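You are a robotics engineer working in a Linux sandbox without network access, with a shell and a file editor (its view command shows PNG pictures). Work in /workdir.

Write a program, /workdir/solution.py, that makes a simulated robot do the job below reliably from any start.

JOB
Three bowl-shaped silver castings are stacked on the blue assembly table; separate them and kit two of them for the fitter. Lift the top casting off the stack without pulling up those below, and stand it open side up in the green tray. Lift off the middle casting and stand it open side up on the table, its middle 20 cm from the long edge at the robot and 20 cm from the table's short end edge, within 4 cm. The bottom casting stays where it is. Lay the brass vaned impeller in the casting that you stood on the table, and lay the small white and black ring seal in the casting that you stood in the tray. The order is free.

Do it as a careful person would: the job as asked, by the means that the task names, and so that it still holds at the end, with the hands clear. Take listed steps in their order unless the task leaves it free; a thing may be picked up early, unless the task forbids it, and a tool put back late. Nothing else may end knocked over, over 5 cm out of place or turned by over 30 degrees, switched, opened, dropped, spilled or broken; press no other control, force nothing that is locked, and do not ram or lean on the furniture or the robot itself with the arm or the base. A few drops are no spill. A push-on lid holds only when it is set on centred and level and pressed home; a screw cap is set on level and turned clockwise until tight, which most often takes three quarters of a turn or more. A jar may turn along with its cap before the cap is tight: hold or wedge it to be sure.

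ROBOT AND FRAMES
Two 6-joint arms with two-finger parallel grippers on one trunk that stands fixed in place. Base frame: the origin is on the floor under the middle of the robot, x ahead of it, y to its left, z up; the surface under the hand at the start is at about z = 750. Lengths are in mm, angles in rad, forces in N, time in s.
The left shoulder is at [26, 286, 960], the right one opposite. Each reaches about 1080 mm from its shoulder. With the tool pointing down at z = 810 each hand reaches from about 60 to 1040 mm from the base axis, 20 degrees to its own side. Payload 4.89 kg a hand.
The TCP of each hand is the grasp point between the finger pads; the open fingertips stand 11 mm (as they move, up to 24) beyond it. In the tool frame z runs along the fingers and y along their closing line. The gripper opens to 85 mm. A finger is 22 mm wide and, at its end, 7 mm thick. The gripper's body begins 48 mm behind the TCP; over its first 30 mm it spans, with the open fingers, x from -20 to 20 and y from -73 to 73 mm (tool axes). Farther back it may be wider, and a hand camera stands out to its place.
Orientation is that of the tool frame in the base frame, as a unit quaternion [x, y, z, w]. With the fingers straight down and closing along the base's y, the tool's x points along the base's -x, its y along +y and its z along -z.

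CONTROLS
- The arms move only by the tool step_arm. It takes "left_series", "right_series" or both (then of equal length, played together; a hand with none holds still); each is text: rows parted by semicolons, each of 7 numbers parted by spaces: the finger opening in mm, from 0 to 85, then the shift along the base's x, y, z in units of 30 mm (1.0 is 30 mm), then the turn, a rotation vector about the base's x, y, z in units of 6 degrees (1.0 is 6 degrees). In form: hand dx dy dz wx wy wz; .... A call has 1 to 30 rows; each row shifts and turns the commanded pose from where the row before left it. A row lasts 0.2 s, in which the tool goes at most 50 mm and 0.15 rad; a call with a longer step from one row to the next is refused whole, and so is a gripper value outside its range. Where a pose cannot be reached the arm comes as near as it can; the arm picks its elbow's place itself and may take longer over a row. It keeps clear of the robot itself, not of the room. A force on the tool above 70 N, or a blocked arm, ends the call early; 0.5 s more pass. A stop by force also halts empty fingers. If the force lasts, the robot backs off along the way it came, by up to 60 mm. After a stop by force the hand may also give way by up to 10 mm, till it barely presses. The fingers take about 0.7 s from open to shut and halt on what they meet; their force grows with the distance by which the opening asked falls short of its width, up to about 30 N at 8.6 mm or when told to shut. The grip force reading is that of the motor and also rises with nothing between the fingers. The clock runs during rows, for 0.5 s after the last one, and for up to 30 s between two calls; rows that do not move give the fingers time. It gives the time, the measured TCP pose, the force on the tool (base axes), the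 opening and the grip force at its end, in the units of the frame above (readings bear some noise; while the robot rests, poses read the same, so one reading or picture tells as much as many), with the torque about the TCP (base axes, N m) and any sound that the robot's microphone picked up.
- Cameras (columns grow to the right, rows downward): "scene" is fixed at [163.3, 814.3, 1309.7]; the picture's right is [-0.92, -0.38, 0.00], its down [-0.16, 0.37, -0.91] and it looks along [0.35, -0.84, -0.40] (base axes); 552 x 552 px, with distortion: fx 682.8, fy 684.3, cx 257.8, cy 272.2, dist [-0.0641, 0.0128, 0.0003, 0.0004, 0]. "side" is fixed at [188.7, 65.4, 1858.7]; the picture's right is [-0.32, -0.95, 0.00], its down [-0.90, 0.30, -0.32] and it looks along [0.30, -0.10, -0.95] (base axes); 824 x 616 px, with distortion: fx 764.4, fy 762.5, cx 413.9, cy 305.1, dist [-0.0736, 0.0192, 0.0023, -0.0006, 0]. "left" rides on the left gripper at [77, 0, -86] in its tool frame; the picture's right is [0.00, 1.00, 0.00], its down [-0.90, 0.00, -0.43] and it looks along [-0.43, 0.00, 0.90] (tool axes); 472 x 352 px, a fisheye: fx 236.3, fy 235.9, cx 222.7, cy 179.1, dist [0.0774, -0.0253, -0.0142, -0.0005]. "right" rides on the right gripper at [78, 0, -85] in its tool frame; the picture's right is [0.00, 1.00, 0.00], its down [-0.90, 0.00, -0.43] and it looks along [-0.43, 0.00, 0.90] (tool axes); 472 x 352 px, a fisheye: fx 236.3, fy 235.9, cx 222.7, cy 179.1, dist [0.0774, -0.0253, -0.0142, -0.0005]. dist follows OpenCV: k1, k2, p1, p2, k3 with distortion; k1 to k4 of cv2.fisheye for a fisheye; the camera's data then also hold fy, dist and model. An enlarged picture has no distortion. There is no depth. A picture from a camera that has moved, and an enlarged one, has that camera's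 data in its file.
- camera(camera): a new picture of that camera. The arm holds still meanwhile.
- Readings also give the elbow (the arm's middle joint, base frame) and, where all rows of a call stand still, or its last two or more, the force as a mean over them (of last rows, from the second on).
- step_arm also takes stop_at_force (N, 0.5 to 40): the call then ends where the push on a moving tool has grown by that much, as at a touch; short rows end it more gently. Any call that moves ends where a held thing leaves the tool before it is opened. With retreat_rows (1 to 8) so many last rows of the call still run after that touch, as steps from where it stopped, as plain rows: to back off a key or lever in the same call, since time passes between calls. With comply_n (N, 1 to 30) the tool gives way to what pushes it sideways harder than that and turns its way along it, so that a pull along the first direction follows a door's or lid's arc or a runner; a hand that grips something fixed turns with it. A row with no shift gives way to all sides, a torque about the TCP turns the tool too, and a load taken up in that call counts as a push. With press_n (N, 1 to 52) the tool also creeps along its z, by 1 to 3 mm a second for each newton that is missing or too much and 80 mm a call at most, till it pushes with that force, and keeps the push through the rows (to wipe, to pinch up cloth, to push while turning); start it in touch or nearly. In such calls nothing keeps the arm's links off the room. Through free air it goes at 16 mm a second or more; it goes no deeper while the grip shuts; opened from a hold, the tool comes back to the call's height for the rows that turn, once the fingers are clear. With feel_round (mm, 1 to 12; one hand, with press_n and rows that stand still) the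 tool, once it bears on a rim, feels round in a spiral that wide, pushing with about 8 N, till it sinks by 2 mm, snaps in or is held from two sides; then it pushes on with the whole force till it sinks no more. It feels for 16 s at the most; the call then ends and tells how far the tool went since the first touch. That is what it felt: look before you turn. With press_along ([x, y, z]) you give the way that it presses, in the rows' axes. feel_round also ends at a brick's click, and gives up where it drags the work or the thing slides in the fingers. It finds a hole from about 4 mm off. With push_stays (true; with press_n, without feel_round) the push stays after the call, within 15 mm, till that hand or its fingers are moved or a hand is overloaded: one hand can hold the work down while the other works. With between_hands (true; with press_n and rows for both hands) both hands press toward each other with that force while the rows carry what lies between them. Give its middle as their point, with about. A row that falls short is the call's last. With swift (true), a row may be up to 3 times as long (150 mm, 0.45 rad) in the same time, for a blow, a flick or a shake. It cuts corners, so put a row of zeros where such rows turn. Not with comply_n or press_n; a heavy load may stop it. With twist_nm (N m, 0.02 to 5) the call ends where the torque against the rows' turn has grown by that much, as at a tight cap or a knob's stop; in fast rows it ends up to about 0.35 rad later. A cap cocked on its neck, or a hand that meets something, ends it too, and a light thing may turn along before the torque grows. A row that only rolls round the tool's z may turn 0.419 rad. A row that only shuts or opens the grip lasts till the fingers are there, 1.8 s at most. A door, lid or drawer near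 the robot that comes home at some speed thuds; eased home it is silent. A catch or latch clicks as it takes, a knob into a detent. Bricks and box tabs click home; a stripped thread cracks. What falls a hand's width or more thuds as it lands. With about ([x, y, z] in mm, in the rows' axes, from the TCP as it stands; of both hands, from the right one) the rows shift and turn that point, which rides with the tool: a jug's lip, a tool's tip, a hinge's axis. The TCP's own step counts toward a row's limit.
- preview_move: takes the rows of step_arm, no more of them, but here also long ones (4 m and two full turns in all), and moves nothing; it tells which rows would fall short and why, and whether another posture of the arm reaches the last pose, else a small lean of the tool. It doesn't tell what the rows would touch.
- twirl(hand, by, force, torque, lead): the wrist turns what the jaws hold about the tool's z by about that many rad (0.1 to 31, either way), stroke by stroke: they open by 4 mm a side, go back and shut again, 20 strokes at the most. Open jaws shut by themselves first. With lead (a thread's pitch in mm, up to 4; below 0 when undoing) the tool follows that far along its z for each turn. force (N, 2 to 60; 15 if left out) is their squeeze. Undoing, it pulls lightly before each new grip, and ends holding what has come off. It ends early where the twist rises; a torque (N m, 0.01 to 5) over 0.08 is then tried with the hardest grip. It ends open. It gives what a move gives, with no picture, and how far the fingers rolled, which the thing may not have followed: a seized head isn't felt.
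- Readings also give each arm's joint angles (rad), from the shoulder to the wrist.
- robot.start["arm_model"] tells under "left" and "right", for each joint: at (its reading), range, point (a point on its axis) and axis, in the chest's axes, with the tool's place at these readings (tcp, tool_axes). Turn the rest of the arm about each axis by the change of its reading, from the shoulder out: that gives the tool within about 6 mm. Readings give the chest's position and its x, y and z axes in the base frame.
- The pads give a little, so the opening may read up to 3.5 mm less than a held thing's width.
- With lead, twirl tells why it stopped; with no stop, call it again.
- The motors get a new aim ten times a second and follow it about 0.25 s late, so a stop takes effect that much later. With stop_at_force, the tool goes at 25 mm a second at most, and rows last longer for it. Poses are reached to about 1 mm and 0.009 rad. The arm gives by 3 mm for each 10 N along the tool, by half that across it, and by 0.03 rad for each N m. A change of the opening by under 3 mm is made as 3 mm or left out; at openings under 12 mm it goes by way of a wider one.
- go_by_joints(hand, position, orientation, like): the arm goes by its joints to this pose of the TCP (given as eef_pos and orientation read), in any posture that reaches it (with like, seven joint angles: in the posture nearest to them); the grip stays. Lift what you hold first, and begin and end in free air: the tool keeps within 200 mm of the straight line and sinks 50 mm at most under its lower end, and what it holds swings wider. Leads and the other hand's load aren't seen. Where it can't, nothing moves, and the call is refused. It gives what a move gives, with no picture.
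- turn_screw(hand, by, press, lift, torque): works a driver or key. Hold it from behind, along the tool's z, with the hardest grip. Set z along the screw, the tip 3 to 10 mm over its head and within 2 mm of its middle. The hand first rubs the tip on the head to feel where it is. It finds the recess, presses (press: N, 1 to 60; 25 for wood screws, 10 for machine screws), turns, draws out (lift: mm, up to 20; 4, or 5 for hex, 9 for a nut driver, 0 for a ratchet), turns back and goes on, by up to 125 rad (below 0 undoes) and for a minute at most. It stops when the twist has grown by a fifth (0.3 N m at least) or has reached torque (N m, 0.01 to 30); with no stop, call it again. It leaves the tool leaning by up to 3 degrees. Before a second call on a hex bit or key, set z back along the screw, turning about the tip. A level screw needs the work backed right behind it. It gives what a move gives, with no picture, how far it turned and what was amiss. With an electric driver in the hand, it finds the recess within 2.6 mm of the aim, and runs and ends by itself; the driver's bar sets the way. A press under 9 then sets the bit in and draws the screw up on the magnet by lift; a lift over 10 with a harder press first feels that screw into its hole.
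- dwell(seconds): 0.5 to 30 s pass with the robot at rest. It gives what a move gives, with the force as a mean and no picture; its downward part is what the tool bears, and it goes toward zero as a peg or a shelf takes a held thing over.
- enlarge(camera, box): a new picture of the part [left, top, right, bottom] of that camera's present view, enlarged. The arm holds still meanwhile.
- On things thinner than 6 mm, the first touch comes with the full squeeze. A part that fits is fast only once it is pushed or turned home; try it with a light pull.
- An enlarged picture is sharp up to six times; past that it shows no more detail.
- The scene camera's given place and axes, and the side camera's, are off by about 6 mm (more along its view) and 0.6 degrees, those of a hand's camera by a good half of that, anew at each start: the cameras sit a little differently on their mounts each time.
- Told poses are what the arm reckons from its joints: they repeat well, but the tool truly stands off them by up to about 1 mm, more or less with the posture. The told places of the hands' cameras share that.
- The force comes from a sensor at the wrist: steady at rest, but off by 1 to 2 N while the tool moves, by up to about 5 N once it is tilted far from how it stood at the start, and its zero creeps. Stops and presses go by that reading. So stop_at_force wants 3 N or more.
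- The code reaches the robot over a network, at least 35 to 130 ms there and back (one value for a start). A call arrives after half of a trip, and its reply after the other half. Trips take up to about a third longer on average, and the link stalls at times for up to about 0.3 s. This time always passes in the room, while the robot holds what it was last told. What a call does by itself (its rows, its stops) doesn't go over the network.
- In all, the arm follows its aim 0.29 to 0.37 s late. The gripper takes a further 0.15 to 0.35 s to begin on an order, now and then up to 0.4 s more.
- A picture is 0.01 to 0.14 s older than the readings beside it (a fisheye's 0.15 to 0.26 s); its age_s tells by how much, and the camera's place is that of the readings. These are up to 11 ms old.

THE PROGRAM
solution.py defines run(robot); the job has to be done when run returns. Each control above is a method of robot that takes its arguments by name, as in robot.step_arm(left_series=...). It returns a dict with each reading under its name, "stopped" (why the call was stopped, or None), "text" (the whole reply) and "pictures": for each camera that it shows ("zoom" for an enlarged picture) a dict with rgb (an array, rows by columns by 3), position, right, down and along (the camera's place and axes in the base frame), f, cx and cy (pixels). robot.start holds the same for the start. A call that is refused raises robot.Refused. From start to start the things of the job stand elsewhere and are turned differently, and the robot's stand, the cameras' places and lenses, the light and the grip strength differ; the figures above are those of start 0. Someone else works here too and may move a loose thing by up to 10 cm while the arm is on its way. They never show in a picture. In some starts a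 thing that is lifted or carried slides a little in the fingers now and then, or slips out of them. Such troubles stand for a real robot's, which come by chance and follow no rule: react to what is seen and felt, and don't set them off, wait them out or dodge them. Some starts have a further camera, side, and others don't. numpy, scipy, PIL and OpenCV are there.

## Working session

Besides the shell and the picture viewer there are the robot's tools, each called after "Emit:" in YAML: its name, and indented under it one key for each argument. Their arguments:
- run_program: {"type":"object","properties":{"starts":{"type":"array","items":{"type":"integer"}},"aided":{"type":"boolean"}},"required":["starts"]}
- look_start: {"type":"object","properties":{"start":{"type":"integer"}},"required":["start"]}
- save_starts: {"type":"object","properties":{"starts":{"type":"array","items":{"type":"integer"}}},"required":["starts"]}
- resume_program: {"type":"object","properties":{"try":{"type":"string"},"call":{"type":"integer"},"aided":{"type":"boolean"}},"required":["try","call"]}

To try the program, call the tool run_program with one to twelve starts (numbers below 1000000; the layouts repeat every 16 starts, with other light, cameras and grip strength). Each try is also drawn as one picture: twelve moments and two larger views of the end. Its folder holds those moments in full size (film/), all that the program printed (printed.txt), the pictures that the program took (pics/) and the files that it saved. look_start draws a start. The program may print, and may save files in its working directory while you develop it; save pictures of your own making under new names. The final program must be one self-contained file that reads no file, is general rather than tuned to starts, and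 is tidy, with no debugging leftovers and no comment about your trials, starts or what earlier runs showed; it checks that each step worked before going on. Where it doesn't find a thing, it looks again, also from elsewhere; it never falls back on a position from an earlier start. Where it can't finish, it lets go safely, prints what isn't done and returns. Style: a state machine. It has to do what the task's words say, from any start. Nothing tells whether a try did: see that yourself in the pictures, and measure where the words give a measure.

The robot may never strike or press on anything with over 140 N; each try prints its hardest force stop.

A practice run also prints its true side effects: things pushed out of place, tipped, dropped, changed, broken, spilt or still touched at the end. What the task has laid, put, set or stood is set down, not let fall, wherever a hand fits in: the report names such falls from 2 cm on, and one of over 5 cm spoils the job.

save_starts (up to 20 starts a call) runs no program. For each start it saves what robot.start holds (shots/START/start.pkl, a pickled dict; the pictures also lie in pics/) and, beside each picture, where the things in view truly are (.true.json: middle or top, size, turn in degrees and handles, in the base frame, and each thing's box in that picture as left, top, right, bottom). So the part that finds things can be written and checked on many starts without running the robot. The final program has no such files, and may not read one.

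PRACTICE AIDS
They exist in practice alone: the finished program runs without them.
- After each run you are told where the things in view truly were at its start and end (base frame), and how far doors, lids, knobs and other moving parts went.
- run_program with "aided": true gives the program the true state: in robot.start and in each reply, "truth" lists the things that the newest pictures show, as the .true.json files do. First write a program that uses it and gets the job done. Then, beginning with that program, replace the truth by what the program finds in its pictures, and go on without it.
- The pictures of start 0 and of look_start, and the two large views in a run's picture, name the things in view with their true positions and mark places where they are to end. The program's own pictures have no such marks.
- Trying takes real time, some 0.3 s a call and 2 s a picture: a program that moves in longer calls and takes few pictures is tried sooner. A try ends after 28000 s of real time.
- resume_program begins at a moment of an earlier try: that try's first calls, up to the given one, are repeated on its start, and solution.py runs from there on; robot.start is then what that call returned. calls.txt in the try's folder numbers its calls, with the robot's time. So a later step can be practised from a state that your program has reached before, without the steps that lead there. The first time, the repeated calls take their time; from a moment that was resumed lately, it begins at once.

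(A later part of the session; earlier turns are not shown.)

View /workdir/v/a.png

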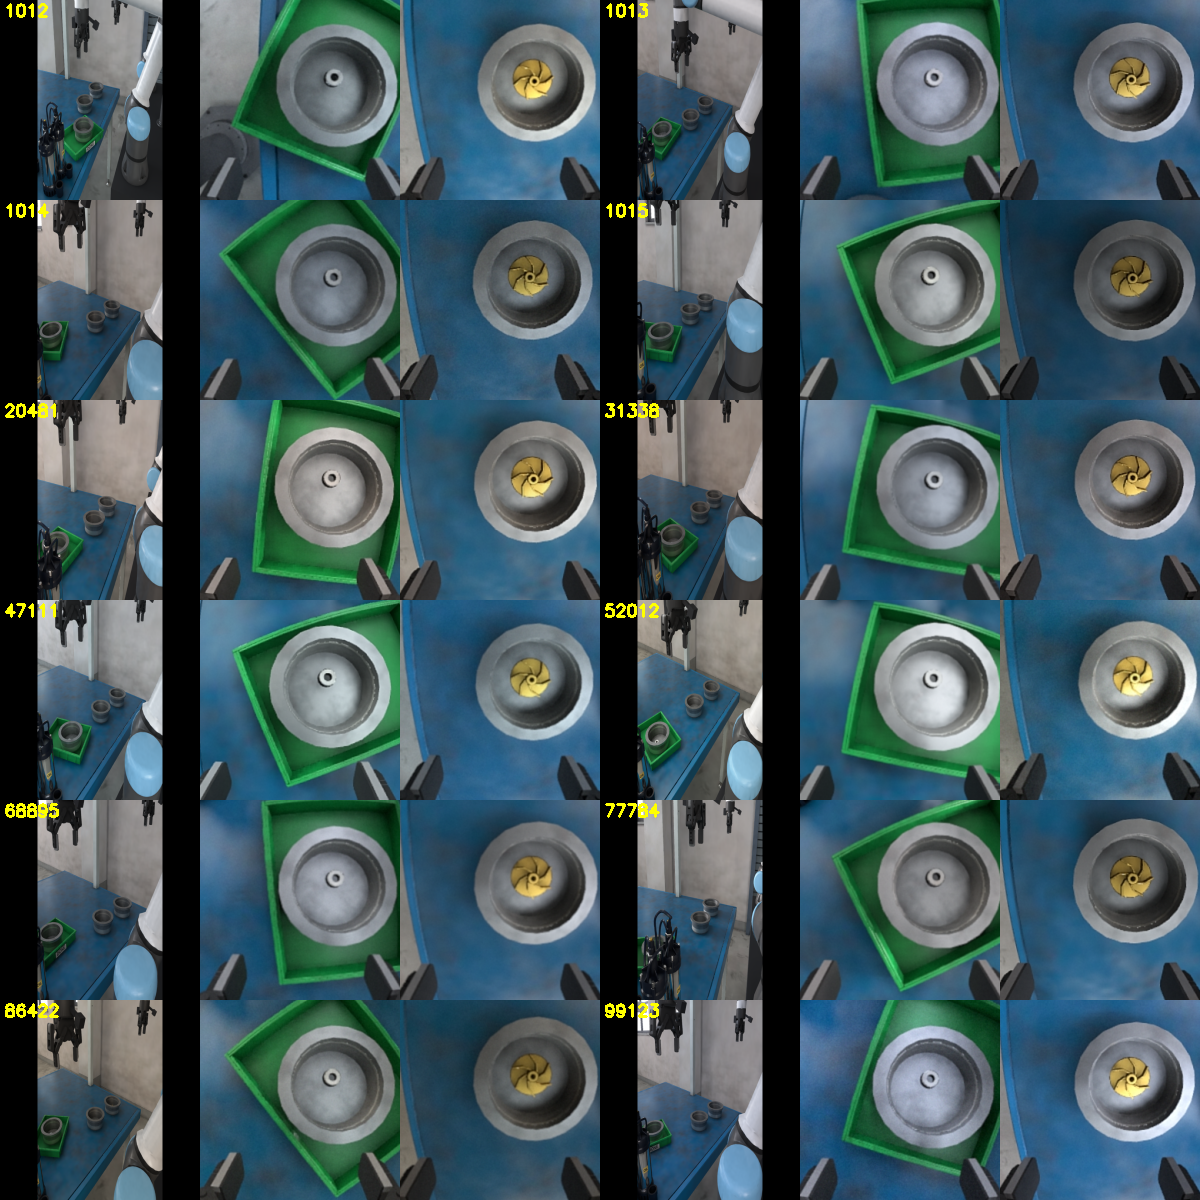

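```bash
cd /workdir && python3 - <<'E'
import cv2,glob,numpy as np,os
num=lambda f:int(os.path.basename(f).split('_')[0])
tiles=[]
for s in range(1000,1012):
    d=f'runs/016_start{s}'
    L=sorted(glob.glob(d+'/pics/*_left.png'),key=num)[-1]; R=sorted(glob.glob(d+'/pics/*_right.png'),key=num)[-1]
    e=cv2.resize(cv2.imread(sorted(glob.glob(d+'/film/*.png'))[-1]),(150,150),interpolation=cv2.INTER_AREA)
    c=lambda f:cv2.resize(cv2.imread(f)[10:270,93:353],(150,150),interpolation=cv2.INTER_AREA)
    t=np.hstack([e,c(L),c(R)]); cv2.putText(t,str(s),(4,16),0,0.5,(0,255,255),2); tiles.append(t)
cv2.imwrite('v/a.png',np.vstack([np.hstack(tiles[i:i+3]) for i in range(0,12,3)]))
d='runs/017_start1015'
fs=sorted(glob.glob(d+'/pics/*_left.png'),key=num)[-9:-3]
ims=[cv2.resize(cv2.imread(f),(354,264)) for f in fs]
for f,im in zip(fs,ims): cv2.putText(im,os.path.basename(f),(4,16),0,0.5,(0,255,255),2)
cv2.imwrite('v/b.png',np.vstack([np.hstack(ims[:3]),np.hstack(ims[3:])]))
E
head -3 runs/016_start1006/calls.txt | cut -c1-200; grep -n -i 'left the tool' runs/016_start1006/calls.txt runs/017_start99123/calls.txt | cut -c1-300; cmp solution.py runs/017_start99123/solution.py && echo same
```

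```text
1 2.6 s step_arm
2 4.5 s step_arm
3 4.5 s camera
same
```

View /workdir/v/a.png

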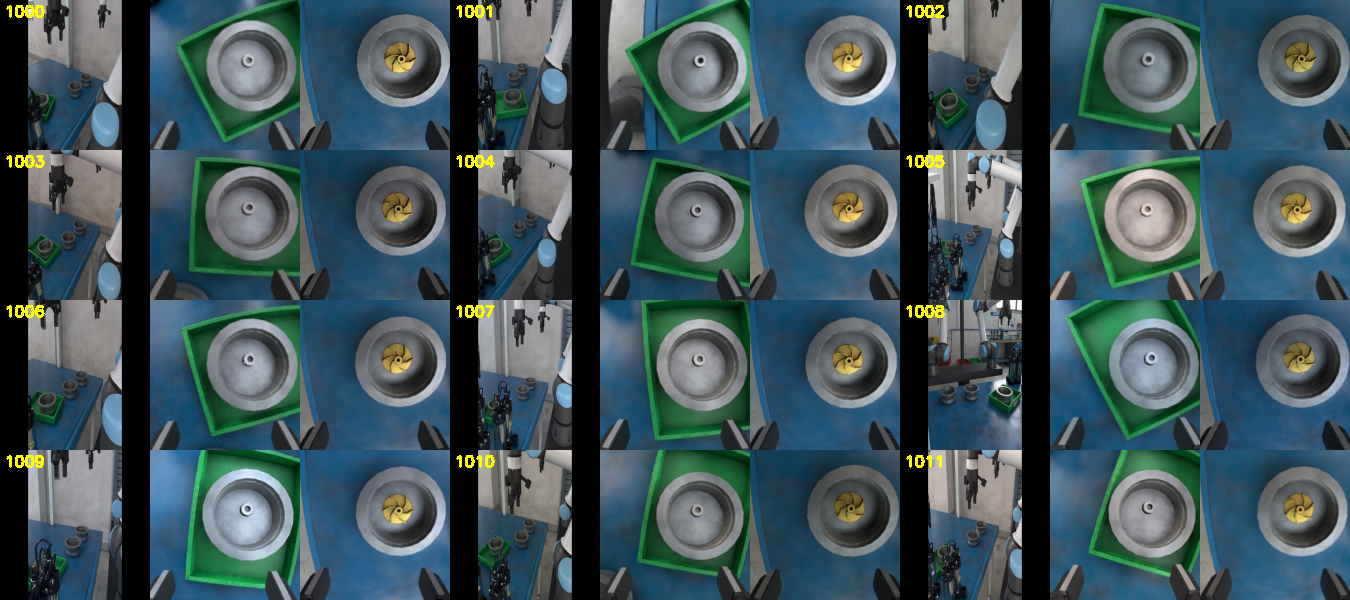

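View /workdir/v/b.png

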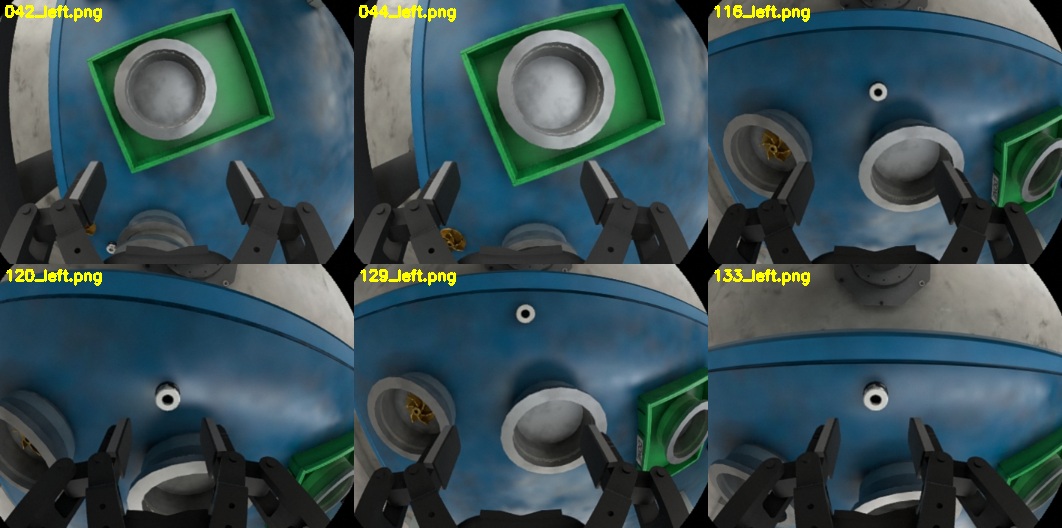

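```bash
cd /workdir && python3 - <<'E'
import cv2,glob,numpy as np,os
num=lambda f:int(os.path.basename(f).split('_')[0])
rows=[]
for d in ('runs/016_start1006','runs/017_start99123'):
    fs=sorted(glob.glob(d+'/pics/*_right.png'),key=num)[-10:-5]
    ims=[cv2.resize(cv2.imread(f),(283,211),interpolation=cv2.INTER_AREA) for f in fs]
    for f,im in zip(fs,ims): cv2.putText(im,d.split('start')[1]+' '+os.path.basename(f),(4,16),0,0.5,(0,255,255),2)
    rows.append(np.hstack(ims))
cv2.imwrite('v/a.png',np.vstack(rows))
E
grep -c -E 'open\(|pickle|truth|harness' solution.py; grep -n 'def open' solution.py; md5sum solution.py
```

```text
1
781:    def open(self):
153f27eea5329e3ab0d626a2549e680f  solution.py
```

View /workdir/v/a.png

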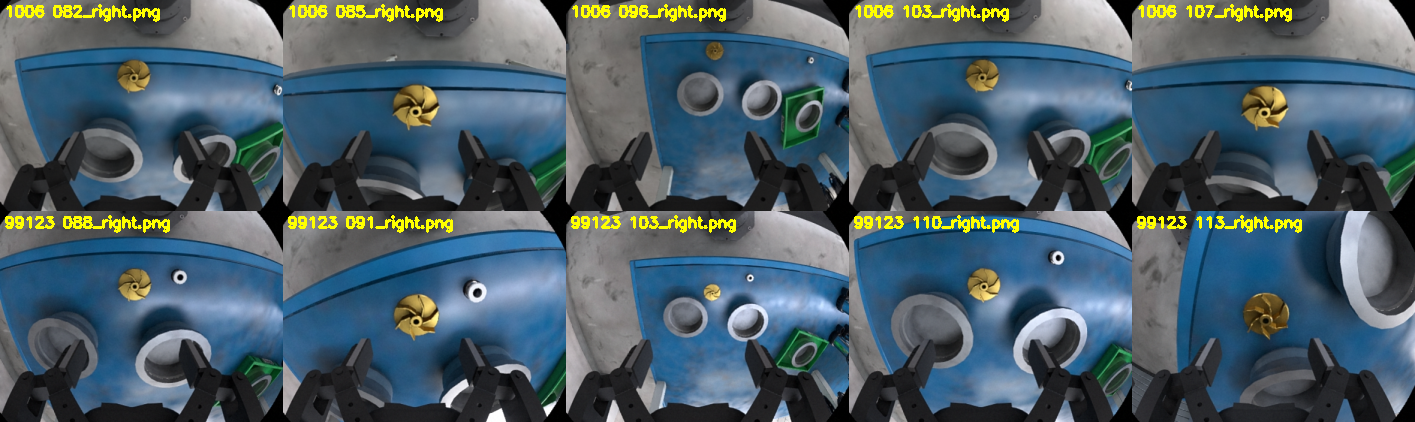

